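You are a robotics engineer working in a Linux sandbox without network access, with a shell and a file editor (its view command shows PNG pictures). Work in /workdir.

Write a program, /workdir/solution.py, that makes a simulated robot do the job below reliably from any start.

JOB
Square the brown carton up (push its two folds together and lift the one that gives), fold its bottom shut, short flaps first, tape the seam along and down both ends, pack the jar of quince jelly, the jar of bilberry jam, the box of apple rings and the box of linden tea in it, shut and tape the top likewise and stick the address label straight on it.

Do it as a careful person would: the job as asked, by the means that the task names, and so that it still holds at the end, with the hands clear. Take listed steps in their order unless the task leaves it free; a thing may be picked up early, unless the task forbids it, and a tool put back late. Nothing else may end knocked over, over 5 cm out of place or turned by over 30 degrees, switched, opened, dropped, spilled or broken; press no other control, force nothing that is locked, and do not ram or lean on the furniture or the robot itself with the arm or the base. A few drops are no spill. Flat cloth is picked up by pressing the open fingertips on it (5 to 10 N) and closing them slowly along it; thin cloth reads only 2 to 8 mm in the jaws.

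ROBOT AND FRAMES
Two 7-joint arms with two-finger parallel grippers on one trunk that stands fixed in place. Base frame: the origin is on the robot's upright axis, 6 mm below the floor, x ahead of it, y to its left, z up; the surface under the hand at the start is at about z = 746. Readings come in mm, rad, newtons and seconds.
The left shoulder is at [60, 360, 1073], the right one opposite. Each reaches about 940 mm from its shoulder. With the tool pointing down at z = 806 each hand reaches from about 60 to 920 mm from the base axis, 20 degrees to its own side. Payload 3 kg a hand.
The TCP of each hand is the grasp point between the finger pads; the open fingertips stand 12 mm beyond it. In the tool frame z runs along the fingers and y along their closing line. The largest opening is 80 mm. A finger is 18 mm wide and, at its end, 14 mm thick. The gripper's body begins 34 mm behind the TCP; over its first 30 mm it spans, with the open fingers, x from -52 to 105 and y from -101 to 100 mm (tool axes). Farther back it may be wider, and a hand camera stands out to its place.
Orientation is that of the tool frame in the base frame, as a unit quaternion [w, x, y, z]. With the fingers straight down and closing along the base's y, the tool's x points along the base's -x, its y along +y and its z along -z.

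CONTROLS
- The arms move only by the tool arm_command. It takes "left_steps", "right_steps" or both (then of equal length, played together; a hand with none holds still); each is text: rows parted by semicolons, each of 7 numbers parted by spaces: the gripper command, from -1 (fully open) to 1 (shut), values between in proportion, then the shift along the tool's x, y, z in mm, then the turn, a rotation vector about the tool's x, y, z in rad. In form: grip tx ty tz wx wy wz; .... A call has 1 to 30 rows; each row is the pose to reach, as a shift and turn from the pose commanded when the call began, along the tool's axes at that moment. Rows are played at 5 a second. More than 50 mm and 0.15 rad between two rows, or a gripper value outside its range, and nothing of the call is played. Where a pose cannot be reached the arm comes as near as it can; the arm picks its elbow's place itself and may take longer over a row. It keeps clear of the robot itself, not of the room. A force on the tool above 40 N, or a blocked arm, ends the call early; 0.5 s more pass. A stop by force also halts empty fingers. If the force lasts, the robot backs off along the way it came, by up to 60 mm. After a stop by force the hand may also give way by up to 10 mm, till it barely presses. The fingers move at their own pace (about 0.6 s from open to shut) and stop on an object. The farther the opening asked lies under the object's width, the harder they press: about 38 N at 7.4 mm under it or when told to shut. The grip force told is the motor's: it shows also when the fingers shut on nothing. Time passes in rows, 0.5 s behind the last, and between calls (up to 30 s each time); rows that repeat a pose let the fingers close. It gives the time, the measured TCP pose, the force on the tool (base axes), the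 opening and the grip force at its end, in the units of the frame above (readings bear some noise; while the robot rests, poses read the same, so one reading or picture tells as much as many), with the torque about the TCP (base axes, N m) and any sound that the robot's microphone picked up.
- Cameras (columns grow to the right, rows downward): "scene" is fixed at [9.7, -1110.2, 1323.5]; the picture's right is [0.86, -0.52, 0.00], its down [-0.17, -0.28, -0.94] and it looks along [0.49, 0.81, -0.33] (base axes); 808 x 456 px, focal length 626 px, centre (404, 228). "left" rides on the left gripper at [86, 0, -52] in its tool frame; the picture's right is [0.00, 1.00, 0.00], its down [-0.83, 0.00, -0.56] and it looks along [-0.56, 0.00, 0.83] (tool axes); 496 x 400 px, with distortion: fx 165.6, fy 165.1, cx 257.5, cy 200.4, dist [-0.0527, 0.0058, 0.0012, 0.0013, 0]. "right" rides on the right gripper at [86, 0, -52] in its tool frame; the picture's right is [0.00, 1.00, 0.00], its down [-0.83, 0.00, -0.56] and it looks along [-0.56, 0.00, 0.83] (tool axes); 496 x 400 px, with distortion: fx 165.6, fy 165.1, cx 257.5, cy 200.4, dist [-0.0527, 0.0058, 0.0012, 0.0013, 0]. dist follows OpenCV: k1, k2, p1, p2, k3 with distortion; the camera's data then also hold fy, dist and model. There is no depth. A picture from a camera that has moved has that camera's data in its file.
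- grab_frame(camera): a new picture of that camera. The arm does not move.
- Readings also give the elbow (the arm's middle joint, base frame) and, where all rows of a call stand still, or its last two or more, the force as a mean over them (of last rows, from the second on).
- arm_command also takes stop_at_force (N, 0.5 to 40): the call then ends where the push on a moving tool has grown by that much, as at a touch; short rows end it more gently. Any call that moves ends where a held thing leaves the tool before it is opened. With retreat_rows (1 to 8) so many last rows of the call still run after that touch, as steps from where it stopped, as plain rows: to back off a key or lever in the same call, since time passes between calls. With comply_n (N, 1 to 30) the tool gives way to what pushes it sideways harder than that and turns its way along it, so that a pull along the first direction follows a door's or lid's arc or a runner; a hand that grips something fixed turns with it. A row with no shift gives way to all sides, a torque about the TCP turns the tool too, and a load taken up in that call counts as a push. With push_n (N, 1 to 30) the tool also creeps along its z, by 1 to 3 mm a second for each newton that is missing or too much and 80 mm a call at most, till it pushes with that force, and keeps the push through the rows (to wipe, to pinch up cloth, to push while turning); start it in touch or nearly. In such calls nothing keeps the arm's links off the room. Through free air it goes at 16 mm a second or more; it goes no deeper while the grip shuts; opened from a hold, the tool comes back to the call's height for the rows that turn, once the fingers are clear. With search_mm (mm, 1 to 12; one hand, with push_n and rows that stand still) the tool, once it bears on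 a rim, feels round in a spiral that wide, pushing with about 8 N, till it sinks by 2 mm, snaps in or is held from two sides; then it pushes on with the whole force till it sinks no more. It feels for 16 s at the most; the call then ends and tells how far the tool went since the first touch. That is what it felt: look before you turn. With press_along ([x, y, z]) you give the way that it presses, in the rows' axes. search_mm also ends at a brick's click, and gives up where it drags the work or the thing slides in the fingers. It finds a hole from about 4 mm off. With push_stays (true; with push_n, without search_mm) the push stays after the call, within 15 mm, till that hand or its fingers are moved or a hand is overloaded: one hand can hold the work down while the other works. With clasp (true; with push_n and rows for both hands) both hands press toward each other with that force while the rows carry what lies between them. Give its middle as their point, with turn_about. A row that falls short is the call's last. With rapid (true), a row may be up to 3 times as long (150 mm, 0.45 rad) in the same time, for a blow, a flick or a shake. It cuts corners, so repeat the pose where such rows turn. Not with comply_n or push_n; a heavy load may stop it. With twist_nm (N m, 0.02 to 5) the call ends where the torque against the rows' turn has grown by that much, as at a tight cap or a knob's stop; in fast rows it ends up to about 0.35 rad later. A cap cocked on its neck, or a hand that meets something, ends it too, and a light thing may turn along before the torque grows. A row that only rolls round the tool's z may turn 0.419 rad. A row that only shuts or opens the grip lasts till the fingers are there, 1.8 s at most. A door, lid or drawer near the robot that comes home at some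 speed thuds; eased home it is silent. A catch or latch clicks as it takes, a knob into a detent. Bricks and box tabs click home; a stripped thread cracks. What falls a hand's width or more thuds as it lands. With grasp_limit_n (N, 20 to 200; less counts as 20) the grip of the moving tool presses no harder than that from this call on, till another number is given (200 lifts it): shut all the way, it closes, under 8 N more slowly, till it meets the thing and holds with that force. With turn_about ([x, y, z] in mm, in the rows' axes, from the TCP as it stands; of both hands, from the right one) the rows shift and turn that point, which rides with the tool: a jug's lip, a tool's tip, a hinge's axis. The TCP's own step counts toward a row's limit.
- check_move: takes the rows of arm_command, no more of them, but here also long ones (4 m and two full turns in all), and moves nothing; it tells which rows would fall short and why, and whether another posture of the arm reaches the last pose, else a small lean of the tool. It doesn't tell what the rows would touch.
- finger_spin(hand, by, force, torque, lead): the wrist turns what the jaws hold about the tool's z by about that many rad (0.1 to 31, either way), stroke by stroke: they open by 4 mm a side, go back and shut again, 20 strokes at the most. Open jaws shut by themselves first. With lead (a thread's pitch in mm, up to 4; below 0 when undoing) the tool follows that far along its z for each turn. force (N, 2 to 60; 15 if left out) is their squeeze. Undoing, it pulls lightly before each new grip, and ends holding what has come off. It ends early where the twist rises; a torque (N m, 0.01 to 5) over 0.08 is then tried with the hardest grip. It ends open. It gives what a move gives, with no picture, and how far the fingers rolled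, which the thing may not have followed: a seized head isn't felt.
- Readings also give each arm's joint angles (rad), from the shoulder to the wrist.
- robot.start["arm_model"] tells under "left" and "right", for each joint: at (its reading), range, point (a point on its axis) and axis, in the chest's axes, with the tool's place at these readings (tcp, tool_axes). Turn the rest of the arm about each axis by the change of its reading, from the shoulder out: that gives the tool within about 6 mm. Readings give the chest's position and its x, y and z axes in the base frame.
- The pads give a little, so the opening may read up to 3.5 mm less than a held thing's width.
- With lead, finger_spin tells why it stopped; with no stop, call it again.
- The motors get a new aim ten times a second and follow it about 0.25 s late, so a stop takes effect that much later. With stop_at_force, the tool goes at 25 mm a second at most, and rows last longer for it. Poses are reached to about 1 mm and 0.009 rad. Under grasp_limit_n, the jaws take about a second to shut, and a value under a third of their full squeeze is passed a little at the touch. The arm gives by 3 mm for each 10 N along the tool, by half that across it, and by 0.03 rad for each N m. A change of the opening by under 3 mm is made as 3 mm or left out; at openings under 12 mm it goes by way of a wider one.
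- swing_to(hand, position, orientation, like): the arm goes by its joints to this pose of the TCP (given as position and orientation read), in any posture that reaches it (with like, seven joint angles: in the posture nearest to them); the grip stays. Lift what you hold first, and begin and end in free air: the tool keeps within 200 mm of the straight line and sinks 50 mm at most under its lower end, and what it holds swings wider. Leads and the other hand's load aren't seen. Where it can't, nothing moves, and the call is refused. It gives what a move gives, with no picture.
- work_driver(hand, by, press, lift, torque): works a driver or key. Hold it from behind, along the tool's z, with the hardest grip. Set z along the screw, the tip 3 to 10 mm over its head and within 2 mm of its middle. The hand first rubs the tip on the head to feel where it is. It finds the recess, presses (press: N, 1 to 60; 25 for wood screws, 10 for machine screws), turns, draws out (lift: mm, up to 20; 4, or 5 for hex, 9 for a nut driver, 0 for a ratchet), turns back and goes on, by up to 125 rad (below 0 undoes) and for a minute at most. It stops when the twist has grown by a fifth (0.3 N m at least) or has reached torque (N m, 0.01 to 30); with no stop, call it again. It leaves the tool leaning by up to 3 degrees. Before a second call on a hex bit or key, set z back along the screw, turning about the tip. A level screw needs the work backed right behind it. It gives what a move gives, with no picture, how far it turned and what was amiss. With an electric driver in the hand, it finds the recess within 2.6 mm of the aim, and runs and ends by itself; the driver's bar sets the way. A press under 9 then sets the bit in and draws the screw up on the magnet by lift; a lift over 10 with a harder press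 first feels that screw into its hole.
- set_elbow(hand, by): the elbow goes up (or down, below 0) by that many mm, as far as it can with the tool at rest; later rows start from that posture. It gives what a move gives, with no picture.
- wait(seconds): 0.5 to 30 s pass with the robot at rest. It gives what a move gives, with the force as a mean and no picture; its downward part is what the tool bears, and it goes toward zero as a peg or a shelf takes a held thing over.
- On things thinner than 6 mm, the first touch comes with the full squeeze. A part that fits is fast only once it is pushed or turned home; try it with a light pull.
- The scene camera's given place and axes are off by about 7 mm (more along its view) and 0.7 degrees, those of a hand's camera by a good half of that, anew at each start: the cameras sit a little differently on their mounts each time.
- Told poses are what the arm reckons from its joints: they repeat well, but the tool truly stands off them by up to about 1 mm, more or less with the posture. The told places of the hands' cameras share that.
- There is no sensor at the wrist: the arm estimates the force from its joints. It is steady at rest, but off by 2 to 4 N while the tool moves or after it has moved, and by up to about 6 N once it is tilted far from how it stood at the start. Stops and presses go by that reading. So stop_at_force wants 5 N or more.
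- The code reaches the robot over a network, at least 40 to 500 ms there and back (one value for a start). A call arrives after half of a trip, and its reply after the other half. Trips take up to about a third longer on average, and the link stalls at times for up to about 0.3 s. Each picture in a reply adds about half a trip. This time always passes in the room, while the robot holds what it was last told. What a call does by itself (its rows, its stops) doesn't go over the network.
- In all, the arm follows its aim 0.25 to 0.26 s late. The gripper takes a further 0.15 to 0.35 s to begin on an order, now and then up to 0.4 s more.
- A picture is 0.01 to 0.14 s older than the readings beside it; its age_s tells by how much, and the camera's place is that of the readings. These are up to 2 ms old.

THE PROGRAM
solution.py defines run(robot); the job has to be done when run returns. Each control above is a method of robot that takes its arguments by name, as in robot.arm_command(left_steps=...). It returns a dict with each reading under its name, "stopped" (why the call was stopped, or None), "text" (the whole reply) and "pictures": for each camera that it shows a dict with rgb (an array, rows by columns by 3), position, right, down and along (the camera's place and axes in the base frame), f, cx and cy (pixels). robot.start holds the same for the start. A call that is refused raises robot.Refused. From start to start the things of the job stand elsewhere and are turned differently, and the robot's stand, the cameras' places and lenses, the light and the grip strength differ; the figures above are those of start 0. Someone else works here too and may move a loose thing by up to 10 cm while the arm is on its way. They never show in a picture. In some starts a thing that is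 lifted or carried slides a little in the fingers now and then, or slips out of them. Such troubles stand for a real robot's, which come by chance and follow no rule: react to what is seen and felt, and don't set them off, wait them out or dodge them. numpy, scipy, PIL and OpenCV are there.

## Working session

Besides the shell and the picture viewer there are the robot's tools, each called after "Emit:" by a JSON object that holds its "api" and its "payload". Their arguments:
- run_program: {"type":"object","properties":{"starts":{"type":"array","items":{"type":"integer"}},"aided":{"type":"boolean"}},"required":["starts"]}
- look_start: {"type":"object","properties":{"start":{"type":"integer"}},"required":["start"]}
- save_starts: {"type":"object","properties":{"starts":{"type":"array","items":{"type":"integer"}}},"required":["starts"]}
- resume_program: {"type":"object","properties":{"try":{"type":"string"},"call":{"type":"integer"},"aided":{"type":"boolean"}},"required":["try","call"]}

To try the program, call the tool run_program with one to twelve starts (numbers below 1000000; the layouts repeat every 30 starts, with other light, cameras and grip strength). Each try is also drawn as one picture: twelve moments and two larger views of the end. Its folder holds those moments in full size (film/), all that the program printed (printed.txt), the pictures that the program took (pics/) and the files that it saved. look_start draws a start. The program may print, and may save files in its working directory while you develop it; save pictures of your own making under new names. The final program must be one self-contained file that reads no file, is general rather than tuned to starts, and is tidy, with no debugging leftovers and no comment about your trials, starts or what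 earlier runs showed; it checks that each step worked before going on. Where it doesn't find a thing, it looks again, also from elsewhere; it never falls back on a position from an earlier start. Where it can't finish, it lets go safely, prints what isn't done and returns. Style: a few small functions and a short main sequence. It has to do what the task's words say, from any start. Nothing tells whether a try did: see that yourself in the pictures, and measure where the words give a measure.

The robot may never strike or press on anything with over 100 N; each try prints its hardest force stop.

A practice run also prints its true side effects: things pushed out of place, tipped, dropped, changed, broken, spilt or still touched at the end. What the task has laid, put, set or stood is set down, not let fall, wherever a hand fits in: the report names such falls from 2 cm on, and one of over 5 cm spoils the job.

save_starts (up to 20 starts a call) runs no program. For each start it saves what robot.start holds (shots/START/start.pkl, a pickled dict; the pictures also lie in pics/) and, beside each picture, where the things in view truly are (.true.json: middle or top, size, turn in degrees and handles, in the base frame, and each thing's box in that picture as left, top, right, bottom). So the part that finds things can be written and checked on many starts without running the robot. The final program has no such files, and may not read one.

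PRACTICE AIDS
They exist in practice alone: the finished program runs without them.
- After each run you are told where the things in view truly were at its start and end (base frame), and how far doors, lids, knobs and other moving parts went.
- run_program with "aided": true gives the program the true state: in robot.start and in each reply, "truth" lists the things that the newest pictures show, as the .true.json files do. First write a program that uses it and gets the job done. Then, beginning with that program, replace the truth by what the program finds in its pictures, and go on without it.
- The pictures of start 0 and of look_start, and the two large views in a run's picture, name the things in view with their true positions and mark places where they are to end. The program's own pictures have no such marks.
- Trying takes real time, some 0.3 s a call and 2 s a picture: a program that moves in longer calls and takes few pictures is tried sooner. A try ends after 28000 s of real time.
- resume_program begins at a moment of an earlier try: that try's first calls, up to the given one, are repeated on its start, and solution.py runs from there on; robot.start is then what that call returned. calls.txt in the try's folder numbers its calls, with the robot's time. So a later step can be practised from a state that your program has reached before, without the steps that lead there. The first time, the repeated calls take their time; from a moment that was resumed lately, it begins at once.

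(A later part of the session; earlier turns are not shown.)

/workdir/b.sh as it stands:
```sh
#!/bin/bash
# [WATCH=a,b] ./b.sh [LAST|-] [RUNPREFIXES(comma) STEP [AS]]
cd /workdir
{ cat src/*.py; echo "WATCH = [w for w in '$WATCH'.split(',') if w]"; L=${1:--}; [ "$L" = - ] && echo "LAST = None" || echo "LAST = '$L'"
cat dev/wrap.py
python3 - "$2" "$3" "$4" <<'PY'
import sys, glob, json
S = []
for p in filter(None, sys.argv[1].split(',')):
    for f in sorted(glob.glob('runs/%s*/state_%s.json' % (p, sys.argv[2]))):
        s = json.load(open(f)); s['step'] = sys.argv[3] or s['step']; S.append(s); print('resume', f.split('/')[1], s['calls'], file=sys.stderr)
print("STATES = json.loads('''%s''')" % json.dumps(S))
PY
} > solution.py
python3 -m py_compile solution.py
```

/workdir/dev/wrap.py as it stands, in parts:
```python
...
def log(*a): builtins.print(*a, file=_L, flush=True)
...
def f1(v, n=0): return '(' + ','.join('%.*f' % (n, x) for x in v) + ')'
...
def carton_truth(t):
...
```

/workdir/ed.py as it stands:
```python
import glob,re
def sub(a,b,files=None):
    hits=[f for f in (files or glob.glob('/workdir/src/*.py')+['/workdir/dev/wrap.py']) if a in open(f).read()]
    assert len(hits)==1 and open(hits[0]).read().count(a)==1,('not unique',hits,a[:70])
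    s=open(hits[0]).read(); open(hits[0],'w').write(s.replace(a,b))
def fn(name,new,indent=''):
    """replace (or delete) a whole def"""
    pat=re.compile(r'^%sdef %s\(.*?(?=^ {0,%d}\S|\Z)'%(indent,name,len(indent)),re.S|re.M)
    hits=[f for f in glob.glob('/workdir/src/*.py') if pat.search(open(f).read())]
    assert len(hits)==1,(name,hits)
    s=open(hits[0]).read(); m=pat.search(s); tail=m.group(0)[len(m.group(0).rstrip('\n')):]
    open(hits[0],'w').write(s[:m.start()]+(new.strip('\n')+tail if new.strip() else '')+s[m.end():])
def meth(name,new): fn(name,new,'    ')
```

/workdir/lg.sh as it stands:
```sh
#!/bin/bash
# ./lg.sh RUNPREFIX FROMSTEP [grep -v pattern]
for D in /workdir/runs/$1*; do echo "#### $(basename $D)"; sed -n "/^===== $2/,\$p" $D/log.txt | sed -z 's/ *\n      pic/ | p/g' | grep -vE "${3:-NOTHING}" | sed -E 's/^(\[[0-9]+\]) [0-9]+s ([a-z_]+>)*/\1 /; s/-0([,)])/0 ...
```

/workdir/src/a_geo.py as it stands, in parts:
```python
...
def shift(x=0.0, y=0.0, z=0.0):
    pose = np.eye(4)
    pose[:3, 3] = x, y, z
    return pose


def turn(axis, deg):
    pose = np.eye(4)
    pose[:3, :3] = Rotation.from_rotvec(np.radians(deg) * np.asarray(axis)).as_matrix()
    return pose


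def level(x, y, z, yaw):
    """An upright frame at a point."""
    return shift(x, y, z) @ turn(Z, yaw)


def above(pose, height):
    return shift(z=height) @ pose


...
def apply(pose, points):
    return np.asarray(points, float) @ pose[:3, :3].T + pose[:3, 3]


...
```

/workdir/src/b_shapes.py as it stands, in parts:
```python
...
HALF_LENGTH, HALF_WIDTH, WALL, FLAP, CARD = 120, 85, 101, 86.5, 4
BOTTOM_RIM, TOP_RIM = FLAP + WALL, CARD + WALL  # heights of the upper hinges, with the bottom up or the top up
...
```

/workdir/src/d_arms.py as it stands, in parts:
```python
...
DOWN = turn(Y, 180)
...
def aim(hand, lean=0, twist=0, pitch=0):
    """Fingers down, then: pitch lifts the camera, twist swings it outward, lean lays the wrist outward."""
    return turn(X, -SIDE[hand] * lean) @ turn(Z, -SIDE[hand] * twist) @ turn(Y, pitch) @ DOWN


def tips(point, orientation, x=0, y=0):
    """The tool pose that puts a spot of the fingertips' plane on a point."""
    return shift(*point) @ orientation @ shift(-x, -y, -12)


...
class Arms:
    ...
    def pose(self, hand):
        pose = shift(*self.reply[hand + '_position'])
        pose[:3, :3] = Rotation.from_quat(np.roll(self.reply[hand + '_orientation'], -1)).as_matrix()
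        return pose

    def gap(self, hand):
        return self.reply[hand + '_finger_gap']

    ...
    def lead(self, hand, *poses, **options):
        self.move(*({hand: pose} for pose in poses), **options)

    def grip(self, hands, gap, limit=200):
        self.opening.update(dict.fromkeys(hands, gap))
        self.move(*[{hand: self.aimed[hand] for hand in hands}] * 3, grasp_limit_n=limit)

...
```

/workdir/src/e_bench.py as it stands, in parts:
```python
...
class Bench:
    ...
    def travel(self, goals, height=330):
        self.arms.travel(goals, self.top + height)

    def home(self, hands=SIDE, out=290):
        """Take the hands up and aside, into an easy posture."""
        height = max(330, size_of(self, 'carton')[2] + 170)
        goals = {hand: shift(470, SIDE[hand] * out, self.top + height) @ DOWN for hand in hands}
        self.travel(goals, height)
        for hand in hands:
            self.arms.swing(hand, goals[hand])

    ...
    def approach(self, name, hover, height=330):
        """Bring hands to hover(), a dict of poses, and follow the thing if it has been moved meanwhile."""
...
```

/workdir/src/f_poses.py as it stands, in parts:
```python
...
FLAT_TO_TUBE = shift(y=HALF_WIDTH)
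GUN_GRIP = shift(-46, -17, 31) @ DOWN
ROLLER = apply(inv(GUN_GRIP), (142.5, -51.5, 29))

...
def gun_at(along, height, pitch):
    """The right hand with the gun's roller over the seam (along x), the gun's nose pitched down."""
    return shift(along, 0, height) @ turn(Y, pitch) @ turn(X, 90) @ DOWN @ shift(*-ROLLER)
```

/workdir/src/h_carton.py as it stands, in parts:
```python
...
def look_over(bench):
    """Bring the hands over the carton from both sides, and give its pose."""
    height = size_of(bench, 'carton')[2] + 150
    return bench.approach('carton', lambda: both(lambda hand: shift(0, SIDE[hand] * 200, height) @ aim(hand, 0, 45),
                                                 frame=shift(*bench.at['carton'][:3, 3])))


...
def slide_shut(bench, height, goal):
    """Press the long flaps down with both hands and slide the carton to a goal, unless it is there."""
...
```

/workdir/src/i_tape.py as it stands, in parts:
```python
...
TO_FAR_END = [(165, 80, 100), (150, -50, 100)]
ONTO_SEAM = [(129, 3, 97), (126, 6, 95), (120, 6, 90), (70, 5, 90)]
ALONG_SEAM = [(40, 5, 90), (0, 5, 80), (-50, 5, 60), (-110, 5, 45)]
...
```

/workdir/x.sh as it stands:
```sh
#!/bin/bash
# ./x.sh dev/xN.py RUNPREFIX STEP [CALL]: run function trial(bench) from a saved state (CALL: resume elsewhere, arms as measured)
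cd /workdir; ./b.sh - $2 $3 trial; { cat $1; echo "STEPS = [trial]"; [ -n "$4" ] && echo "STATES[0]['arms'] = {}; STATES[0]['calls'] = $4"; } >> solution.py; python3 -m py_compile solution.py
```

```bash
cd /workdir && for s in 6 8 5 7; do ./lg.sh 051_start$s tape_bottom 'bear|slide_shut:[0-9]+ [^#]*$|travel[^#]*$|grip:[^#]*$|take|put_gun' | sed -n '1,/^===== turn/p' | sed -n '1p;/see tape gun/,$p' | cut -c1-170; done
```

```text
#### 051_start6
 [189] see tape gun True (.45) (612.2,-447.1,16.5) true (613,-446,768,16,0)
gun 0.8048780487804879 [-0.3 0.8 -4.5] [-0. -0. -0.3] [-47.3 18. 2.3]
gun 0.0 [0. 0. 0.] [-0. 0. 0.] [-44.2 17.1 19.8]
 [196] see carton True (.68) (511.4,69.4,92.2) true fb=52 bb=52 w=88 c(510.0,70.0,876.0) yaw-89
[197] tape:1072 L(436,68,973) g80 
[198] tape:1073 L(436,67,942) e(1,-1,5) F(-2,1,12) g79 
[199] tape:1074 R(658,-98,1221) g22 
[200] run_gun:1069 R(722,74,1060) g22 
gun 0.0 [-0. 0. 0.] [-0. 0. -0.] [-43.7 17. 20.9]
[202] run_gun:1069 R(705,73,1061) g22 
catch 132 [135.6 -0.2 -50.5] [-0.36, -0.18, -0.66] 19.9
[203] run_gun:1069 R(704,73,1061) e(2,0,0) F(2,-1,-4) g22 
catch 130 [134.6 -0.3 -50.6] [-0.32, -0.22, -0.62] 20.3
[204] run_gun:1069 R(702,72,1060) g23 
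catch 128 [132.1 -0.5 -50.9] [-0.2, -0.16, -0.72] 19.5
[205] run_gun:1069 R(700,72,1061) e(1,-1,1) F(2,-1,-6) g23 
catch 126 [130.4 -0.5 -50.4] [-0.05, -0.12, -0.67] 20.1
[206] run_gun:1069 R(698,72,1061) g23 
catch 124 [128.6 -0.7 -50.7] [-0.19, -0.15, -0.78] 20.8
[207] run_gun:1069 R(695,72,1060) g23 
catch 122 [126. -0.3 -50.8] [-0.28, -0.14, -0.76] 20.1
[208] run_gun:1069 R(694,72,1061) g23 
catch 120 [124.3 -0.4 -50.6] [-0.43, -0.08, -0.84] 19.7
[209] run_gun:1069 R(692,72,1060) g24 
catch 118 [122.4 -0.2 -51. ] [-0.37, -0.15, -0.88] 20.0
FAILED tape_bottom the tape does not catch
END B w=88 c(509.0,70.0,876.0) yaw-89
#### 051_start8
 [182] see tape gun True (.51) (527.6,-504.9,0.2) true (527,-505,776,0,0)
gun 0.8421052631578947 [-0.4 -0.2 -3.2] [-0. 0. -0.5] [-45.6 17. 0.5]
gun 0.02857142857142857 [0.2 1.2 0.2] [ 0. -0. 0.8] [-43.8 17.1 15.8]
 [189] see carton True (.67) (510.9,67.6,92.8) true fb=52 bb=52 w=88 c(509.5,68.5,884.0) yaw-88
[190] tape:1072 L(436,65,980) g80 
[191] tape:1073 L(436,65,949) e(1,-1,5) F(0,-2,13) g79 
[192] tape:1074 R(660,-98,1228) e(0,0,0) F(3,0,-6) g22 
[193] run_gun:1069 R(722,74,1067) g22 
gun 0.027777777777777776 [0.3 1.4 0.2] [ 0. -0. 0.9] [-43.1 18.1 16.3]
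[195] run_gun:1069 R(705,73,1067) g22 
catch 132 [136.6 -0.6 -51.1] [0.16, -0.59, -0.1] 25.5
[196] run_gun:1069 R(704,73,1068) e(2,-1,1) F(6,2,-5) g22 
catch 130 [134.9 -0.7 -50.2] [0.19, -0.66, -0.08] 24.5
[197] run_gun:1069 R(702,73,1067) e(2,-1,0) F(5,2,-5) g22 
catch 128 [133.6 -0.5 -51. ] [0.16, -0.62, -0.1] 25.3
[198] run_gun:1069 R(700,73,1068) e(2,-1,1) F(6,2,-5) g22 
catch 126 [131.4 -0.9 -50.4] [0.15, -0.65, -0.11] 24.9
[199] run_gun:1069 R(698,73,1068) e(2,-1,1) F(5,1,-5) g23 
catch 124 [129.3 -0.8 -50.5] [0.14, -0.62, -0.03] 24.7
[200] run_gun:1069 R(696,73,1067) e(2,-1,1) F(5,2,-5) g23 
catch 122 [127.9 -0.8 -50.6] [0.18, -0.63, -0.04] 25.1
[201] run_gun:1069 R(694,72,1067) e(2,-1,0) F(6,1,-4) g23 
catch 120 [125.7 -1. -51.4] [0.09, -0.65, 0.06] 25.5
[202] run_gun:1069 R(692,73,1068) e(2,-1,1) F(5,1,-5) g23 
catch 118 [123.4 -0.5 -50.5] [0.18, -0.63, 0.02] 25.4
FAILED tape_bottom the tape does not catch
END B w=88 c(509.5,68.0,884.0) yaw-87
#### 051_start5
 [144] see tape gun True (.55) (661.4,-372.2,12.0) true (664,-372,762,12,0)
gun 0.7777777777777778 [-0.4 0.5 -4.6] [-0. -0. -0.6] [-47.5 16.8 2.4]
gun 0.8 [-0.6 -0.2 -4.8] [-0. 0. -0.2] [-47.7 17.6 2.1]
 [151] see carton True (.71) (521.5,69.0,92.3) true fb=52 bb=52 w=88 c(520.0,70.0,870.0) yaw-88
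[152] tape:1072 L(446,68,968) g80 
[153] tape:1073 L(447,67,937) e(1,-1,5) F(-1,1,10) g79 
[154] tape:1074 R(669,-98,1216) g22 
[155] run_gun:1069 R(733,74,1055) g22 
gun 0.8 [-0.3 -0. -4.8] [-0. -0. -0.1] [-48.8 17.7 1.5]
[157] run_gun:1069 R(717,73,1055) e(2,-1,0) F(5,0,-2) g22 ## heard: rip
catch 132 [138.1 -1.1 -51.2] [0.25, -0.86, 0.07] 40.8
[159] run_gun:1069 R(624,70,1122) e(3,-1,3) F(9,0,1) g26 
[160] tape:1086 L(514,132,962) g80 
[161] tape:1087 L(515,132,937) e(0,0,6) F(-3,2,15) g80 
[163] run_gun:1069 R(297,61,1089) g23 ## heard: rip, rip, rip
gun 0.71875 [ 0.7 0.3 -4.2] [ 0. -0. 2.3] [-52.8 20.2 2.5]
[166] run_gun:1069 R(209,59,946) e(0,0,3) F(0,-1,10) g27 
[168] run_gun:1069 R(328,64,1065) e(-1,2,9) F(-2,1,22) g34 
[169] run_gun:1069 R(309,62,1064) e(1,1,8) F(2,0,18) g34 ## heard: rip
heard heard: ripheard: rip, rip, ripheard: rip, rip, ripheard: ripheard: rip, rip, rip, ripheard: rip
[170] tape:1094 L(514,333,1051) g80 
[171] run_gun:1069 R(518,68,1190) g22 ## heard: rip, snap
gun 0.6666666666666666 [-0.4 1.1 -2.9] [-0. 0. -0.8] [-52.7 17.1 3.6]
 [181] see carton False (.09) (521.5,69.0,92.3) true B w=88 c(376.5,67.5,870.0) yaw-87
 [181] see carton True (.61) (374.0,66.1,93.2) true B w=88 c(376.5,67.5,870.0) yaw-87
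===== turn_over call 181 t 428.0
#### 051_start7
 [170] see tape gun True (.50) (554.3,-382.8,-16.3) true (557,-383,769,-17,0)
gun 0.8333333333333334 [-0.3 0.3 -4.4] [-0. 0. -0.5] [-48. 17.4 2. ]
gun 0.7692307692307693 [-0.1 -0.6 -5.1] [-0. 0. -0.] [-48.7 17.4 2. ]
 [177] see carton True (.66) (491.9,51.2,91.4) true fb=52 bb=52 w=88 c(490.0,49.0,876.0) yaw-88
[178] tape:1072 L(424,46,975) g80 
[179] tape:1073 L(424,46,943) e(1,0,5) F(1,0,8) g79 
[180] tape:1074 R(647,-118,1222) g22 
[181] run_gun:1069 R(710,54,1061) g22 
gun 0.8333333333333334 [-0.1 -0.1 -5.1] [-0. -0. -0.2] [-48. 16.9 2.1]
[183] run_gun:1069 R(692,53,1061) g22 
catch 132 [132.8 -0.4 -50.4] [-0.09, -0.05, 0.41] 32.8
[184] run_gun:1069 R(690,53,1062) g22 
catch 130 [131.6 -0.4 -50. ] [-0.21, -0.28, 0.35] 33.3
[185] run_gun:1069 R(689,54,1062) e(1,0,0) F(7,0,-2) g22 ## heard: rip
catch 128 [131.6 -0.2 -50.8] [-0.19, -0.68, 0.41] 32.7
[187] run_gun:1069 R(601,50,1129) e(3,0,3) F(11,1,4) g26 
[188] tape:1086 L(492,112,968) g80 
[189] tape:1087 L(492,111,943) e(1,0,6) F(-2,-1,16) g80 
[191] run_gun:1069 R(274,39,1095) g23 ## heard: rip, rip, rip, rip
gun 0.6530612244897959 [-1.9 0. -3.9] [0. 0. 2.8] [-51.9 19.8 2.5]
[194] run_gun:1069 R(187,36,952) e(0,0,2) F(3,0,5) g28 ## heard: rip
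[196] run_gun:1069 R(305,41,1069) e(-1,1,7) F(2,1,17) g36 
[197] run_gun:1069 R(286,40,1068) e(1,0,6) F(6,0,14) g36 ## heard: rip
heard heard: ripheard: ripheard: rip, rip, rip, ripheard: ripheard: ripheard: rip, rip, ripheard: rip
[198] tape:1094 L(491,312,1058) g80 
[199] run_gun:1069 R(496,47,1197) g22 ## heard: rip, snap
gun 0.7142857142857143 [-0.3 -0.2 -3.3] [-0. -0. -0.3] [-51.2 17.1 3.4]
 [209] see carton False (.14) (491.9,51.2,91.4) true B w=88 c(366.0,45.0,876.0) yaw-87
 [209] see carton False (.71) (491.9,51.2,91.4) true B w=88 c(366.0,45.0,876.0) yaw-87
 [230] see carton False (.17) (491.9,51.2,91.4) true B w=88 c(366.0,45.0,876.0) yaw-87
 [230] see carton True (.73) (365.2,44.3,92.3) true B w=88 c(366.0,45.0,876.0) yaw-87
===== turn_over call 230 t 548.1
```

```bash
cd /workdir && ls runs/051_start6/pics | grep -v json | tail -14 | tr '\n' ' '; cat show.py; grep -h '^catch' runs/051_start12/log.txt runs/051_start7/log.txt runs/051_start1/log.txt | cut -c1-100; ls tmp; ls runs | tr '\n' ' '
```

```text
199_right.png 211_left.png 212_right.png 214_left.png 215_right.png 220_left.png 221_right.png 225_right.png 227_right.png 229_left.png 234_right.png 244_scene.png 245_left.png 246_right.png #!/usr/bin/env python3
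"""show.py [run-index-from-end] cols scale pattern...   montage of pictures of a run"""
import sys,glob,cv2,numpy as np,os
runs=sorted(glob.glob('/workdir/runs/*'),key=lambda r:int(os.path.basename(r).split('_')[0]))
a=sys.argv[1]
D=runs[int(a)] if a.startswith('-') else [r for r in runs if int(os.path.basename(r).split('_')[0])==int(a)][0]
cols=int(sys.argv[2]); H=int(sys.argv[3])
allf=sorted(glob.glob(D+'/pics/*.png'),key=lambda f:int(os.path.basename(f).split('_')[0]))
fs=[]
for p in sys.argv[4:]:
    if ':' in p and p.split(':')[0] in('scene','left','right','all'):
        c,*sl=p.split(':'); l=[f for f in allf if (c=='all' or c in os.path.basename(f)) and '/000_' not in f]
        fs+= [l[int(i)] for i in sl[0].split(',') if -len(l)<=int(i)<len(l)] if len(sl)==1 else l[slice(*[int(x) if x else None for x in sl])]
    else: fs+=sorted(glob.glob(D+'/pics/'+p+'*.png')) or sorted(glob.glob(D+'/'+p+'*.[pj][np]g'))
ims=[]
crop=os.environ.get('CROP')
for f in fs:
    im=cv2.imread(f)
    if crop and ('scene' in f or os.environ.get('ALL')):
        x0,y0,x1,y1=map(int,crop.split(','));im=im[y0:y1,x0:x1]
    s=H/im.shape[0]
    im=cv2.resize(im,(round(im.shape[1]*s),H),interpolation=cv2.INTER_AREA if s<1 else cv2.INTER_CUBIC)
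    im=(255*(im/255.)**float(os.environ.get('G',0.75))).astype('u1')
    cv2.putText(im,os.path.basename(f)[:-4],(5,15),0,0.5,(0,0,255),1); ims.append(im)
rows=[np.hstack(ims[i:i+cols]) for i in range(0,len(ims),cols)]
W=max(r.shape[1] for r in rows)
cv2.imwrite('/workdir/tmp/m.png',np.vstack([np.pad(r,((0,0),(0,W-r.shape[1]),(0,0))) for r in rows]))
catch 132 [137.7  -0.8 -50.7] [0.36, -0.7, 0.14] 34.6
catch 132 [139.   -0.4 -51.2] [0.4, -0.71, 0.55] 33.8
catch 132 [132.8  -0.4 -50.4] [-0.09, -0.05, 0.41] 32.8
catch 130 [131.6  -0.4 -50. ] [-0.21, -0.28, 0.35] 33.3
catch 128 [131.6  -0.2 -50.8] [-0.19, -0.68, 0.41] 32.7
catch 132 [131.6  -0.4 -49.4] [-0.12, -0.06, 0.33] 33.3
catch 130 [131.2  -0.2 -49.5] [-0.05, -0.38, 0.5] 33.2
catch 128 [131.   -0.3 -51. ] [-0.06, -0.56, 0.43] 33.0
catch 126 [131.1  -0.4 -51.1] [-0.23, -0.83, 0.41] 33.2
catch 132 [133.2   0.1 -50.8] [-0.12, -0.09, 0.48] 42.5
catch 130 [133.2  -0.3 -50.9] [0.06, -0.45, 0.51] 42.0
catch 128 [132.9  -0.1 -50.8] [0.19, -0.59, 0.54] 42.1
catch 132 [133.3  -0.1 -50.7] [-0.12, -0.09, 0.44] 41.8
catch 130 [132.4  -0.3 -50. ] [-0.08, -0.15, 0.45] 42.2
catch 128 [133.1  -0.4 -51.5] [-0.12, -0.54, 0.5] 41.7
catch 126 [132.3  -0.3 -51.4] [0.0, -1.01, 0.51] 42.1
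a.png
c2.py
cal.py
cm.py
col.py
env.py
k1.py
k2.py
kin.py
lay.py
m.png
mont.py
r2.py
rect.py
t1.py
t2.py
t3.py
t5.py
truth.py
vis.py
z.py
003_start19 004_start29 005_start5 006_start5 007_start5 008_start5 009_start5 010_start5 011_start5 012_start19 013_start19 014_start5 015_start5 016_start5 017_start5 018_start5 019_start5 020_start5 021_start5 022_start5 023_start5 024_start5 025_start5 026_start5 027_start5 028_start5 029_start5 030_start5 031_start5 032_start5 033_start5 034_start0 034_start1 034_start2 034_start3 035_start5 036_start5 037_start1 037_start2 038_start1 038_start2 039_start1 040_start1 041_start1 042_start1 043_start1 044_start1 045_start1 046_start1 047_start1 048_start1 049_start1 050_start1 051_start1 051_start12 051_start5 051_start6 051_start7 051_start8 
```

```bash
cd /workdir && python3 - <<'E'
import cv2,numpy as np
D='runs/051_start6/pics/'
def g(f,c,H=480):
    im=cv2.imread(D+f)[c[1]:c[3],c[0]:c[2]]; s=H/im.shape[0]
    return (255*(cv2.resize(im,(round(im.shape[1]*s),H),interpolation=cv2.INTER_CUBIC)/255.)**.7).astype('u1')
cv2.imwrite('tmp/m.png',np.hstack([g('221_right.png',(130,60,390,400)),g('244_scene.png',(200,0,600,330)),g('245_left.png',(100,0,496,400))]))
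E
```

```text
(no output)
```

View /workdir/tmp/m.png

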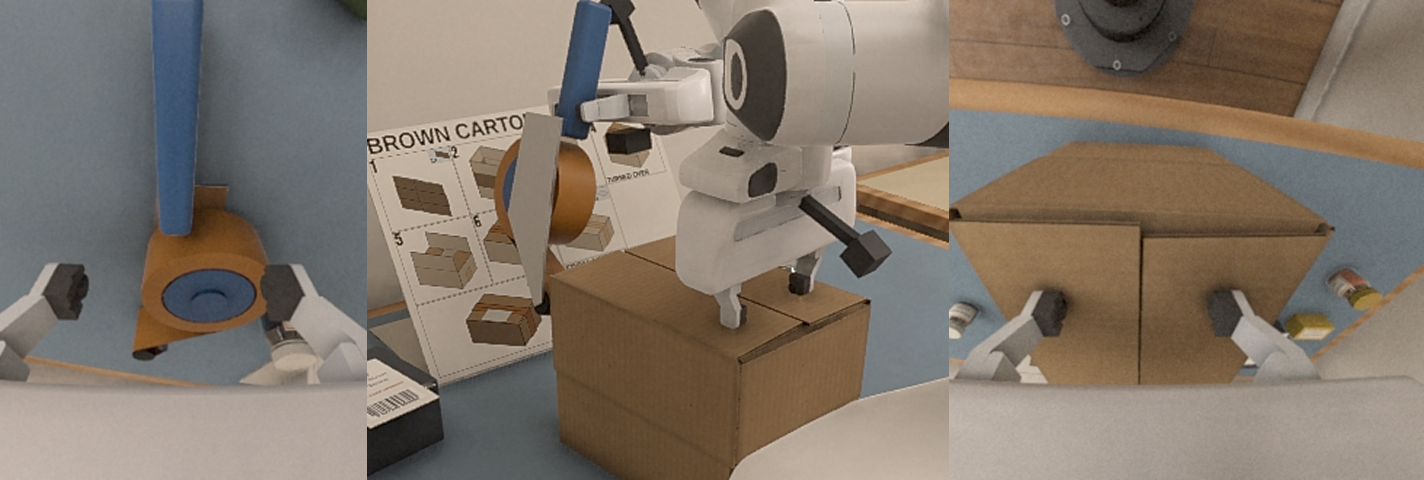

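```bash
cd /workdir && cat > dev/x2.py <<'E'
def trial(bench):
    arms = bench.arms
    def true():
        for c in ('right', 'left', 'scene'):
            arms.robot.grab_frame(camera=c)
            if 'blue tape gun' in arms.robot.fresh: return arms.robot.fresh['blue tape gun']
    def rel(tag):
        t = true(); log('REL', tag, apply(inv(arms.pose('right')), t['centre']), t['centre'], t['yaw'], t.get('tilt'), 'F', arms.reply['right_force'], 'T', arms.reply['right_torque'], 'g', arms.gap('right'), arms.reply['right_finger_force'])
    bench.home()
    for z, xs in ((13.5, (-66, -56, -48, -42, -36, -30)), (24, (-40, -30, -24, -18))):
        arms.opening['right'] = 80
        bench.travel({'right': bench.at['tape gun'] @ shift(-46, -17, 110) @ DOWN})
        t = true(); G = level(*t['centre'][:2], bench.top, t['yaw'])
        arms.opening['right'] = 32
        arms.lead('right', G @ shift(-76, -17, 70) @ DOWN, G @ shift(-76, -17, z) @ DOWN, speed=60)
        for x in xs:
            arms.lead('right', G @ shift(x, -17, z) @ DOWN, speed=20); rel('slide %s' % x)
        arms.grip(['right'], 0); rel('gripped')
        rest = arms.aimed['right']
        c = apply(inv(arms.pose('right')), true()['centre'])
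        roller = apply(inv(shift(c[0], -17, z) @ DOWN), (142.5, -51.5, 29))
        def at(h, p): return shift(560, -430, bench.top + h) @ turn(Y, p) @ turn(X, 90) @ DOWN @ shift(*-roller)
        arms.lead('right', above(rest, 200), speed=100); rel('lifted')
        arms.lead('right', at(120, 30), at(25, 30)); rel('level')
        for h in (14, 11, 8, 5, 2, -1, -4, -8, -12, -16, 25):
            arms.lead('right', at(h, 30), speed=15); rel('press %d' % h)
        arms.lead('right', at(120, 30), above(rest, 200), above(rest, 40)); rel('back')
        arms.lead('right', rest, speed=30); arms.grip(['right'], 50); arms.lead('right', above(rest, 100))
E
./x.sh dev/x2.py 051_start6 tape_bottom
```

```text
resume 051_start6 159
```

Emit:
{"api": "resume_program", "payload": {"try": "051_start6", "call": 159, "aided": true}}

```text
start 6: the program ran to its end; ended at 410 s after 100 calls; force stops 0; side effects: none; picture: runs/052_start6/film.png
truly, at the start (base frame, mm): brown carton middle [584.0, 77.0, 741.0], turned -120.0 degrees; jar of quince jelly middle [439.0, 267.0, 770.0], turned 25.0 degrees; brown carton inside top [545.0, 99.0, 828.0], turned -120.0 degrees; jar of bilberry jam middle [546.0, -266.0, 770.0], turned -114.0 degrees; box of apple rings middle [431.0, -262.0, 759.0], turned 78.0 degrees; box of linden tea middle [645.0, 291.0, 757.0], turned 177.0 degrees; address label middle [730.0, 309.0, 814.0], turned -85.0 degrees; label feeder middle [756.0, 311.0, 777.0], turned -85.0 degrees; brown carton back top flap middle [580.0, -117.0, 751.0], turned to 0.0 degrees (shut 90.0, open 0.0); brown carton left bottom flap middle [523.0, 152.0, 748.0], turned to 0.0 degrees (shut 90.0, open 0.0); brown carton back wall middle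 [499.0, -70.0, 751.0], turned to 178.0 degrees (shut 90.0, open 0.0); brown carton front bottom flap middle [502.0, 124.0, 741.0], turned to 0.0 degrees (shut 90.0, open 0.0); brown carton left wall middle [601.0, 107.0, 748.0], turned to 2.0 degrees (shut 90.0, open 0.0); blue tape gun middle [613.0, -446.0, 768.0], turned 16.0 degrees; leaflet middle [887.0, -16.0, 872.0], turned -95.0 degrees; brown carton front top flap middle [665.0, 30.0, 741.0], turned to 0.0 degrees (shut 90.0, open 0.0)
truly, at the end (base frame, mm): brown carton middle [421.0, 5.0, 876.0], turned -93.0 degrees; jar of quince jelly middle [600.0, 460.0, 770.0], turned 25.0 degrees; jar of bilberry jam middle [720.0, -299.0, 770.0], turned -114.0 degrees; box of apple rings middle [400.0, -419.0, 759.0], turned 78.0 degrees; box of linden tea middle [741.0, 460.0, 757.0], turned 177.0 degrees; address label middle [730.0, 309.0, 814.0], turned -85.0 degrees; blue tape gun middle [647.0, -435.0, 768.0], turned 16.0 degrees; brown carton left bottom flap middle [510.0, 77.0, 924.0], turned to 88.5 degrees (shut 90.0, open 0.0); brown carton left wall middle [514.0, 120.0, 876.0], turned to 87.9 degrees (shut 90.0, open 0.0); brown carton front bottom flap middle [447.0, 4.0, 961.0], turned to 35.7 degrees (shut 90.0, open 0.0); brown carton back bottom flap middle [572.0, -8.0, 963.0], turned to 31.6 degrees (shut 90.0, open 0.0); brown carton right wall middle [502.0, -123.0, 876.0], turned to 87.9 degrees (shut 90.0, open 0.0); brown carton left top flap middle [514.0, 120.0, 786.0], turned to -0.0 degrees (shut 90.0, open 0.0); brown carton right top flap middle [502.0, -123.0, 786.0], turned to 0.0 degrees (shut 90.0, open 0.0); brown carton back wall middle [594.0, -9.0, 876.0], turned to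 92.1 degrees (shut 90.0, open 0.0); brown carton right bottom flap middle [506.0, -80.0, 924.0], turned to 88.4 degrees (shut 90.0, open 0.0)
truly, parts that move: brown carton back top flap turns from 90 (shut) to 0 (open) degrees: 0 at the start, -0.1 to 1.3 on the way, 1.3 at the end; brown carton left bottom flap turns from 90 (shut) to 0 (open) degrees: 0 at the start, 0 to 89.3 on the way, 88.5 at the end; brown carton back wall turns from 90 (shut) to 0 (open) degrees: 178 at the start, 85.1 to 178 on the way, 92.1 at the end; brown carton front bottom flap turns from 90 (shut) to 0 (open) degrees: 0 at the start, -2.5 to 70.2 on the way, 35.7 at the end; brown carton left wall turns from 90 (shut) to 0 (open) degrees: 2 at the start, 2 to 94.9 on the way, 87.9 at the end; brown carton front top flap turns from 90 (shut) to 0 (open) degrees: 0 at the start, 0 to 1.5 on the way, 0.9 at the end; brown carton left top flap turns from 90 (shut) to 0 (open) degrees: 0 at the start, 0 to 0 on the way, -0 at the end; brown carton back bottom flap turns from 90 (shut) to 0 (open) degrees: 0 at the start, -1.5 to 66.4 on the way, 31.6 at the end
```

```bash
cd /workdir && grep -E '^(REL|FAIL|CRASH)|##' runs/052*/log.txt | tr -s ' ' | cut -c1-170
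```

```text
REL slide -66 [-65.7 16.7 -15.6] [613.0, -446.0, 768.0] 16.0 0 F [-0.5, 0.4, 0.5] T [-0.27, -0.11, -0.05] g 32.0 0.1
REL slide -56 [-56.2 16.8 -15.7] [613.0, -446.0, 768.0] 16.0 0 F [-0.4, 0.2, 0.3] T [-0.25, -0.09, -0.05] g 32.0 0.1
REL slide -48 [-48. 16.9 -15.7] [613.0, -446.0, 768.0] 16.0 0 F [-0.8, -1.7, 0.1] T [0.08, -0.16, 0.02] g 32.0 0.0
REL slide -42 [-48.6 16.9 -15.5] [619.0, -444.0, 768.0] 16.0 0 F [-0.5, -0.7, 0.2] T [-0.08, -0.08, -0.01] g 32.0 0.1
REL slide -36 [-47.5 16.4 -15.2] [624.0, -443.0, 768.0] 16.0 0 F [-1.3, 0.6, -0.2] T [-0.3, -0.03, 0.0] g 32.0 0.0
REL slide -30 [-47.8 16.1 -15.2] [630.0, -442.0, 768.0] 16.0 0 F [0.1, 1.1, 0.6] T [-0.26, -0.06, -0.04] g 32.0 0.1
REL gripped [-47.9 18.3 -15.2] [630.0, -440.0, 768.0] 16.0 0 F [0.0, 1.0, 1.6] T [-0.08, 0.06, 0.01] g 22.1 19.9
REL lifted [-47.8 17.8 -15. ] [630.0, -440.0, 967.0] 16.0 1 F [-0.1, -0.4, -5.1] T [-0.24, 0.28, 0.01] g 22.1 19.7
REL level [-47.8 18.3 -14. ] [463.0, -429.0, 881.0] 1.0 91 F [-1.0, 0.3, -5.3] T [-0.22, 0.67, -0.38] g 22.1 20.0
REL press 14 [-48.1 17.4 -13.8] [463.0, -429.0, 869.0] 1.0 90 F [-1.0, -1.1, -3.4] T [-0.45, 0.6, -0.25] g 22.1 20.1
REL press 11 [-47.8 18. -13.8] [463.0, -429.0, 867.0] 1.0 90 F [-1.7, -0.1, -3.8] T [-0.41, 0.52, -0.29] g 22.1 19.7
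REL press 8 [-47.8 17.9 -14.1] [463.0, -429.0, 865.0] 1.0 90 F [-1.1, 0.6, -1.7] T [-0.4, 0.2, -0.19] g 22.1 20.2
REL press 5 [-47.7 17.8 -14. ] [463.0, -429.0, 863.0] 1.0 90 F [-1.5, 0.4, 1.4] T [-0.37, -0.23, -0.23] g 22.1 20.1
REL press 2 [-47.3 18.6 -14.1] [463.0, -429.0, 861.0] 1.0 90 F [-1.5, 0.1, 1.4] T [-0.3, -0.24, -0.38] g 22.1 19.9
REL press -1 [-48. 19.5 -14.1] [464.0, -429.0, 859.0] 1.0 90 F [-1.1, -1.0, 1.1] T [-0.27, -0.43, -0.33] g 22.6 20.2
REL press -4 [-47.5 20.1 -14.4] [464.0, -429.0, 857.0] 0.0 90 F [-1.7, -1.2, 1.9] T [-0.27, -0.57, -0.42] g 22.9 19.8
REL press -8 [-47. 21.4 -14.2] [464.0, -429.0, 854.0] 0.0 90 F [-1.6, -1.4, 1.6] T [-0.16, -0.44, -0.41] g 23.4 19.8
REL press -12 [-46.6 22.8 -14.3] [464.0, -429.0, 852.0] 0.0 90 F [-2.4, -0.8, 2.9] T [-0.12, -0.6, -0.4] g 23.7 19.7
REL press -16 [-46.3 23.9 -14.6] [464.0, -429.0, 849.0] 0.0 90 F [-2.5, -0.4, 3.2] T [-0.2, -0.57, -0.35] g 24.2 20.3
REL press 25 [-50.9 17.4 -14.7] [465.0, -430.0, 879.0] 0.0 90 F [-2.2, -1.0, -3.8] T [-0.31, 0.66, -0.6] g 22.1 20.3
REL back [-52.9 17.5 -7.9] [635.0, -439.0, 800.0] 16.0 8 F [0.9, -0.8, -4.8] T [-0.13, 0.36, 0.11] g 22.1 20.1
REL slide -40 [-40.2 16.7 -5.1] [634.0, -439.0, 768.0] 16.0 0 F [-0.8, 0.1, 0.9] T [-0.12, -0.17, -0.01] g 32.0 0.0
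REL slide -30 [-29.8 17.4 -4.8] [634.0, -439.0, 768.0] 16.0 0 F [-0.5, -0.5, -0.3] T [-0.13, -0.11, 0.05] g 32.0 0.1
REL slide -24 [-27.2 16.4 -4.6] [637.0, -439.0, 768.0] 16.0 0 F [0.3, -0.5, 0.3] T [-0.08, 0.09, 0.07] g 32.0 0.1
REL slide -18 [-27.2 14.9 -5.4] [643.0, -438.0, 768.0] 16.0 0 F [-0.2, -0.1, -1.5] T [-0.02, 0.04, 0.11] g 32.0 0.2
REL gripped [-28.5 17.8 -4.2] [644.0, -435.0, 768.0] 16.0 0 F [0.3, -0.9, 1.2] T [0.15, 0.07, 0.0] g 22.1 19.9
REL lifted [-28.1 17.6 1.4] [643.0, -436.0, 961.0] 16.0 12 F [-0.6, -0.4, -3.5] T [-0.2, 0.23, -0.12] g 22.1 19.5
REL level [-28.3 17.3 3.1] [462.0, -422.0, 880.0] 16.0 97 F [-2.5, -0.1, -4.3] T [-0.38, 0.54, -0.63] g 22.1 20.1
REL press 14 [-28.4 17.9 3.2] [463.0, -422.0, 870.0] 16.0 97 F [-0.6, 0.2, -4.1] T [-0.28, 0.68, -0.35] g 22.1 19.6
REL press 11 [-28.6 17.9 3.1] [463.0, -422.0, 866.0] 16.0 97 F [-0.6, -1.1, -3.3] T [-0.37, 0.63, -0.37] g 22.1 20.2
REL press 8 [-28.6 17.6 3.1] [463.0, -422.0, 864.0] 16.0 97 F [-1.3, -0.3, -2.3] T [-0.19, 0.34, -0.43] g 22.1 20.1
REL press 5 [-28.3 17.9 3.1] [463.0, -422.0, 863.0] 16.0 97 F [-1.9, -0.5, 1.7] T [-0.2, -0.19, -0.42] g 22.1 19.9
REL press 2 [-28.2 18.3 3.2] [463.0, -422.0, 860.0] 15.0 97 F [-1.8, -0.6, 2.4] T [-0.13, -0.32, -0.34] g 22.4 19.4
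REL press -1 [-28.2 19.4 3.9] [463.0, -421.0, 858.0] 15.0 96 F [-1.5, -0.9, 2.7] T [-0.15, -0.31, -0.29] g 22.6 20.0
REL press -4 [-28.2 19.9 3.8] [463.0, -421.0, 856.0] 15.0 96 F [-0.8, -1.4, 2.9] T [-0.21, -0.27, -0.21] g 22.9 19.8
REL press -8 [-27.9 21. 3.7] [463.0, -421.0, 853.0] 15.0 96 F [-0.4, -0.1, 3.3] T [-0.21, -0.33, -0.17] g 23.4 20.3
REL press -12 [-27.7 21.1 3.1] [463.0, -422.0, 849.0] 15.0 96 F [-2.1, -0.7, 3.3] T [-0.17, -0.45, -0.36] g 23.9 20.5
REL press -16 [-27.2 22. 3. ] [464.0, -422.0, 846.0] 14.0 96 F [-2.6, -1.5, 3.6] T [-0.23, -0.46, -0.34] g 24.4 20.0
REL press 25 [-30. 17.4 3.8] [464.0, -422.0, 879.0] 15.0 96 F [-1.6, -0.7, -5.5] T [-0.23, 0.6, -0.59] g 22.1 20.0
REL back [-31.1 17.8 4.1] [646.0, -434.0, 799.0] 16.0 13 F [-0.4, -0.2, -3.4] T [-0.33, -0.12, -0.09] g 22.1 20.2
```

```bash
cd /workdir && python3 - <<'E'
from ed import *
sub("GUN_GRIP = shift(-46, -17, 31) @ DOWN","GUN_GRIP = shift(-30, -17, 25) @ turn(Y, -15) @ DOWN")
sub("turn(Y, pitch) @ turn(X, 90) @ DOWN @ shift(*-ROLLER)","turn(Y, pitch) @ turn(X, 90) @ shift(*-ROLLER) @ GUN_GRIP")
sub("ROLLER = apply(inv(GUN_GRIP), (142.5, -51.5, 29))","ROLLER = np.array([142.5, -51.5, 29])")
E
cat > dev/x3.py <<'E'
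def trial(bench):
    arms = bench.arms
    slide_shut(bench, BOTTOM_RIM, bench.spots['taping'] @ turn(Z, 90))
    look_over(bench)
    bench.home()
    G = bench.approach('tape gun', lambda: {'right': bench.at['tape gun'] @ shift(-46, -17, 106) @ DOWN})
    arms.opening['right'] = 34
    arms.lead('right', G @ shift(-14, 0, 45) @ GUN_GRIP, G @ shift(-14) @ GUN_GRIP, speed=90)
    arms.lead('right', G @ shift(4) @ GUN_GRIP, speed=25)
    arms.grip(['right'], 0)
    bench.gun_rest = arms.aimed['right']
    def rel(tag):
        for c in ('right', 'left', 'scene'):
            arms.robot.grab_frame(camera=c)
            if 'blue tape gun' in arms.robot.fresh: break
        t = arms.robot.fresh['blue tape gun']; log('REL', tag, apply(GUN_GRIP @ inv(arms.pose('right')), t['centre']), t['yaw'], t.get('tilt'), arms.reply['right_finger_force'])
    rel('gripped')
    arms.lead('right', above(bench.gun_rest, 320), speed=120); rel('lifted')
    top = above(bench.at['carton'], BOTTOM_RIM + CARD) @ turn(Z, -90)
    arms.lead('right', top @ shift(y=-170) @ gun_at(130, 100, 85)); rel('level')
E
./x.sh dev/x3.py 051_start5,051_start6 tape_bottom
```

```text
resume 051_start5 113
resume 051_start6 159
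```

Emit:
{"api": "resume_program", "payload": {"try": "051_start5", "call": 113, "aided": true}}

```text
start 5: the program ran to its end; ended at 342 s after 42 calls; force stops 0; side effects: parcel gun is still touched; picture: runs/053_start5/film.png
truly, at the start (base frame, mm): jar of quince jelly middle [427.0, 408.0, 764.0], turned 179.0 degrees; brown carton inside top [511.0, 136.0, 822.0], turned -88.0 degrees; jar of bilberry jam middle [736.0, -221.0, 764.0], turned 68.0 degrees; box of apple rings middle [432.0, -239.0, 753.0], turned -98.0 degrees; box of linden tea middle [600.0, 367.0, 751.0], turned 173.0 degrees; address label middle [751.0, 377.0, 808.0], turned -59.0 degrees; brown carton back bottom flap middle [469.0, -35.0, 745.0], turned to 0.0 degrees (shut 90.0, open 0.0); brown carton right bottom flap middle [475.0, -70.0, 738.0], turned to -0.0 degrees (shut 90.0, open 0.0); brown carton back wall middle [563.0, -31.0, 745.0], turned to 178.0 degrees (shut 90.0, open 0.0); brown carton right wall middle [565.0, -67.0, 738.0], turned to 2.0 degrees (shut 90.0, open 0.0); brown carton left bottom flap middle [464.0, 170.0, 742.0], turned to 0.0 degrees (shut 90.0, open 0.0); brown carton left wall middle [554.0, 173.0, 742.0], turned to 2.0 degrees (shut 90.0, open 0.0); brown carton front bottom flap middle [462.0, 134.0, 735.0], turned to 0.0 degrees (shut 90.0, open 0.0); brown carton left top flap middle [644.0, 177.0, 742.0], turned to 0.0 degrees (shut 90.0, open 0.0); brown carton back top flap middle [657.0, -27.0, 745.0], turned to 0.0 degrees (shut 90.0, open 0.0); label feeder middle [773.0, 390.0, 771.0], turned -59.0 degrees
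truly, at the end (base frame, mm): brown carton middle [521.0, -17.0, 870.0], turned 1.0 degrees; jar of quince jelly middle [427.0, 408.0, 764.0], turned 179.0 degrees; brown carton inside top [519.0, 70.0, 914.0], turned 1.0 degrees; jar of bilberry jam middle [736.0, -221.0, 764.0], turned 68.0 degrees; box of apple rings middle [600.0, -500.0, 753.0], turned -98.0 degrees; box of linden tea middle [600.0, 367.0, 751.0], turned 173.0 degrees; address label middle [751.0, 377.0, 808.0], turned -59.0 degrees; blue tape gun middle [693.0, -97.0, 1172.0], turned 1.0 degrees; brown carton back bottom flap middle [524.0, 122.0, 947.0], turned to 52.4 degrees (shut 90.0, open 0.0); brown carton back wall middle [523.0, 156.0, 870.0], turned to 92.1 degrees (shut 90.0, open 0.0); brown carton left bottom flap middle [444.0, 66.0, 917.0], turned to 88.9 degrees (shut 90.0, open 0.0); brown carton right bottom flap middle [601.0, 73.0, 917.0], turned to 88.9 degrees (shut 90.0, open 0.0); brown carton front bottom flap middle [521.0, 17.0, 947.0], turned to 52.5 degrees (shut 90.0, open 0.0); brown carton left wall middle [400.0, 67.0, 870.0], turned to 87.9 degrees (shut 90.0, open 0.0); brown carton back top flap middle [523.0, 156.0, 776.0], turned to 0.5 degrees (shut 90.0, open 0.0); brown carton left top flap middle [400.0, 67.0, 780.0], turned to 0.0 degrees (shut 90.0, open 0.0)
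truly, parts that move: brown carton back bottom flap turns from 90 (shut) to 0 (open) degrees: 0 at the start, -1.5 to 90.3 on the way, 52.4 at the end; brown carton right bottom flap turns from 90 (shut) to 0 (open) degrees: -0 at the start, -0.1 to 90.6 on the way, 88.9 at the end; brown carton back wall turns from 90 (shut) to 0 (open) degrees: 178 at the start, 85.2 to 178 on the way, 92.1 at the end; brown carton right wall turns from 90 (shut) to 0 (open) degrees: 2 at the start, 2 to 94.8 on the way, 87.9 at the end; brown carton left bottom flap turns from 90 (shut) to 0 (open) degrees: 0 at the start, 0 to 90 on the way, 88.9 at the end; brown carton left wall turns from 90 (shut) to 0 (open) degrees: 2 at the start, 2 to 94.8 on the way, 87.9 at the end; brown carton front bottom flap turns from 90 (shut) to 0 (open) degrees: 0 at the start, -2.4 to 90.3 on the way, 52.5 at the end; brown carton left top flap turns from 90 (shut) to 0 (open) degrees: 0 at the start, 0 to 0 on the way, 0 at the end
```

Emit:
{"api": "resume_program", "payload": {"try": "051_start6", "call": 159, "aided": true}}

```text
start 6: the program ran to its end; ended at 366 s after 41 calls; force stops 0; side effects: parcel gun is still touched; picture: runs/054_start6/film.png
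truly, at the start (base frame, mm): brown carton middle [584.0, 77.0, 741.0], turned -120.0 degrees; jar of quince jelly middle [439.0, 267.0, 770.0], turned 25.0 degrees; brown carton inside top [545.0, 99.0, 828.0], turned -120.0 degrees; jar of bilberry jam middle [546.0, -266.0, 770.0], turned -114.0 degrees; box of apple rings middle [431.0, -262.0, 759.0], turned 78.0 degrees; box of linden tea middle [645.0, 291.0, 757.0], turned 177.0 degrees; address label middle [730.0, 309.0, 814.0], turned -85.0 degrees; label feeder middle [756.0, 311.0, 777.0], turned -85.0 degrees; brown carton back top flap middle [580.0, -117.0, 751.0], turned to 0.0 degrees (shut 90.0, open 0.0); brown carton left bottom flap middle [523.0, 152.0, 748.0], turned to 0.0 degrees (shut 90.0, open 0.0); brown carton back wall middle [499.0, -70.0, 751.0], turned to 178.0 degrees (shut 90.0, open 0.0); brown carton front bottom flap middle [502.0, 124.0, 741.0], turned to 0.0 degrees (shut 90.0, open 0.0); brown carton left wall middle [601.0, 107.0, 748.0], turned to 2.0 degrees (shut 90.0, open 0.0); blue tape gun middle [613.0, -446.0, 768.0], turned 16.0 degrees; leaflet middle [887.0, -16.0, 872.0], turned -95.0 degrees; brown carton front top flap middle [665.0, 30.0, 741.0], turned to 0.0 degrees (shut 90.0, open 0.0)
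truly, at the end (base frame, mm): brown carton middle [510.0, -17.0, 876.0], turned 2.0 degrees; jar of quince jelly middle [600.0, 460.0, 770.0], turned 25.0 degrees; brown carton inside top [507.0, 70.0, 920.0], turned 2.0 degrees; jar of bilberry jam middle [720.0, -299.0, 770.0], turned -114.0 degrees; box of apple rings middle [400.0, -419.0, 759.0], turned 78.0 degrees; box of linden tea middle [741.0, 460.0, 757.0], turned 177.0 degrees; address label middle [730.0, 309.0, 814.0], turned -85.0 degrees; blue tape gun middle [680.0, -93.0, 1178.0], turned 14.0 degrees; brown carton back bottom flap middle [511.0, 123.0, 953.0], turned to 51.9 degrees (shut 90.0, open 0.0); brown carton back wall middle [510.0, 157.0, 876.0], turned to 92.0 degrees (shut 90.0, open 0.0); brown carton left bottom flap middle [431.0, 66.0, 923.0], turned to 88.8 degrees (shut 90.0, open 0.0); brown carton right bottom flap middle [588.0, 74.0, 923.0], turned to 88.8 degrees (shut 90.0, open 0.0); brown carton front bottom flap middle [509.0, 17.0, 953.0], turned to 52.0 degrees (shut 90.0, open 0.0); brown carton left wall middle [388.0, 66.0, 876.0], turned to 88.0 degrees (shut 90.0, open 0.0); brown carton back top flap middle [510.0, 156.0, 782.0], turned to 1.0 degrees (shut 90.0, open 0.0); brown carton left top flap middle [388.0, 66.0, 786.0], turned to -0.0 degrees (shut 90.0, open 0.0)
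truly, parts that move: brown carton back top flap turns from 90 (shut) to 0 (open) degrees: 0 at the start, 0 to 1.3 on the way, 1 at the end; brown carton left bottom flap turns from 90 (shut) to 0 (open) degrees: 0 at the start, 0 to 90 on the way, 88.8 at the end; brown carton back wall turns from 90 (shut) to 0 (open) degrees: 178 at the start, 92 to 178 on the way, 92 at the end; brown carton front bottom flap turns from 90 (shut) to 0 (open) degrees: 0 at the start, 0 to 90.3 on the way, 52 at the end; brown carton left wall turns from 90 (shut) to 0 (open) degrees: 2 at the start, 2 to 88 on the way, 88 at the end; brown carton front top flap turns from 90 (shut) to 0 (open) degrees: 0 at the start, 0 to 1 on the way, 0.3 at the end; brown carton right bottom flap turns from 90 (shut) to 0 (open) degrees: 88.4 at the start, 88.4 to 90 on the way, 88.8 at the end; brown carton right wall turns from 90 (shut) to 0 (open) degrees: 87.9 at the start, 87.7 to 88 on the way, 88 at the end
```

```bash
cd /workdir && grep -hE '^(REL|FAIL|CRASH|=====)|##' runs/05[34]*/log.txt | tr -s ' ' | cut -c1-170
```

```text
===== trial call 113 t 263.6
REL gripped [-1.3 -0.3 28.5] 12.0 0 41.1
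REL lifted [-0.6 0.1 29.2] 12.0 0 41.0
REL level [-0.8 0.9 30.1] 6.0 90 41.0
===== end call 152 t 339.3
===== trial call 159 t 303.9
REL gripped [-0.7 0.5 29.1] 16.0 0 19.6
REL lifted [-0.7 0.8 28.5] 16.0 1 20.1
REL level [-1.1 -0.5 27.2] 14.0 91 20.0
===== end call 197 t 365.1
```

```bash
cd /workdir && cat > dev/x4.py <<'E'
def trial(bench):
    arms = bench.arms
    top = above(bench.at['carton'], BOTTOM_RIM + CARD) @ turn(Z, -90)
    def rel(tag):
        arms.robot.grab_frame(camera='scene'); r = arms.reply
        t = arms.robot.fresh.get('blue tape gun')
        log('REL', tag, f1(apply(inv(top) @ arms.pose('right') @ inv(GUN_GRIP), ROLLER)), t and f1(apply(GUN_GRIP @ inv(arms.pose('right')), t['centre'])), 'F', f1(r['right_force']), 'T%.1f g%.1f' % (r['right_torque'][1], r['right_finger_gap']), 'L', f1(r['left_force']), carton_truth(arms.robot.fresh).split('w=')[-1][3:], arms.heard.replace('heard:', '')); arms.heard = ''
    def go(way, **k):
        for p in way:
            arms.lead('right', top @ gun_at(*p), **k); h = arms.heard; rel(p)
        return h
    bench.travel({'left': top @ tips((-70, 0, 80), DOWN)})
    arms.lead('left', top @ tips((-70, 0, 30), DOWN), speed=80)
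    arms.lead('left', top @ tips((-70, 0, -5), DOWN), speed=25)
    go(TO_FAR_END)
    along = 134
    while 'rip' not in go([(along, -50, 100)], speed=15) and along > 116: along -= 2
    go([(along, -35, 100), (along, -20, 100), (along, -3, 100), *ONTO_SEAM[:3], (95, 5, 90), (70, 5, 90)], speed=20)
    beside = top @ tips((0, 62, -9), aim('left', 40, 90), 9)
    arms.lead('left', above(arms.aimed['left'], 40), shift(0, 150, 60) @ arms.aimed['left'], above(beside, 30)); rel('left up')
    arms.lead('left', beside, speed=25); rel('left down')
    go([(55, 5, 90), *ALONG_SEAM], speed=30)
E
./x.sh dev/x4.py 053,054 end
```

```text
resume 053_start5 152
resume 054_start6 197
```

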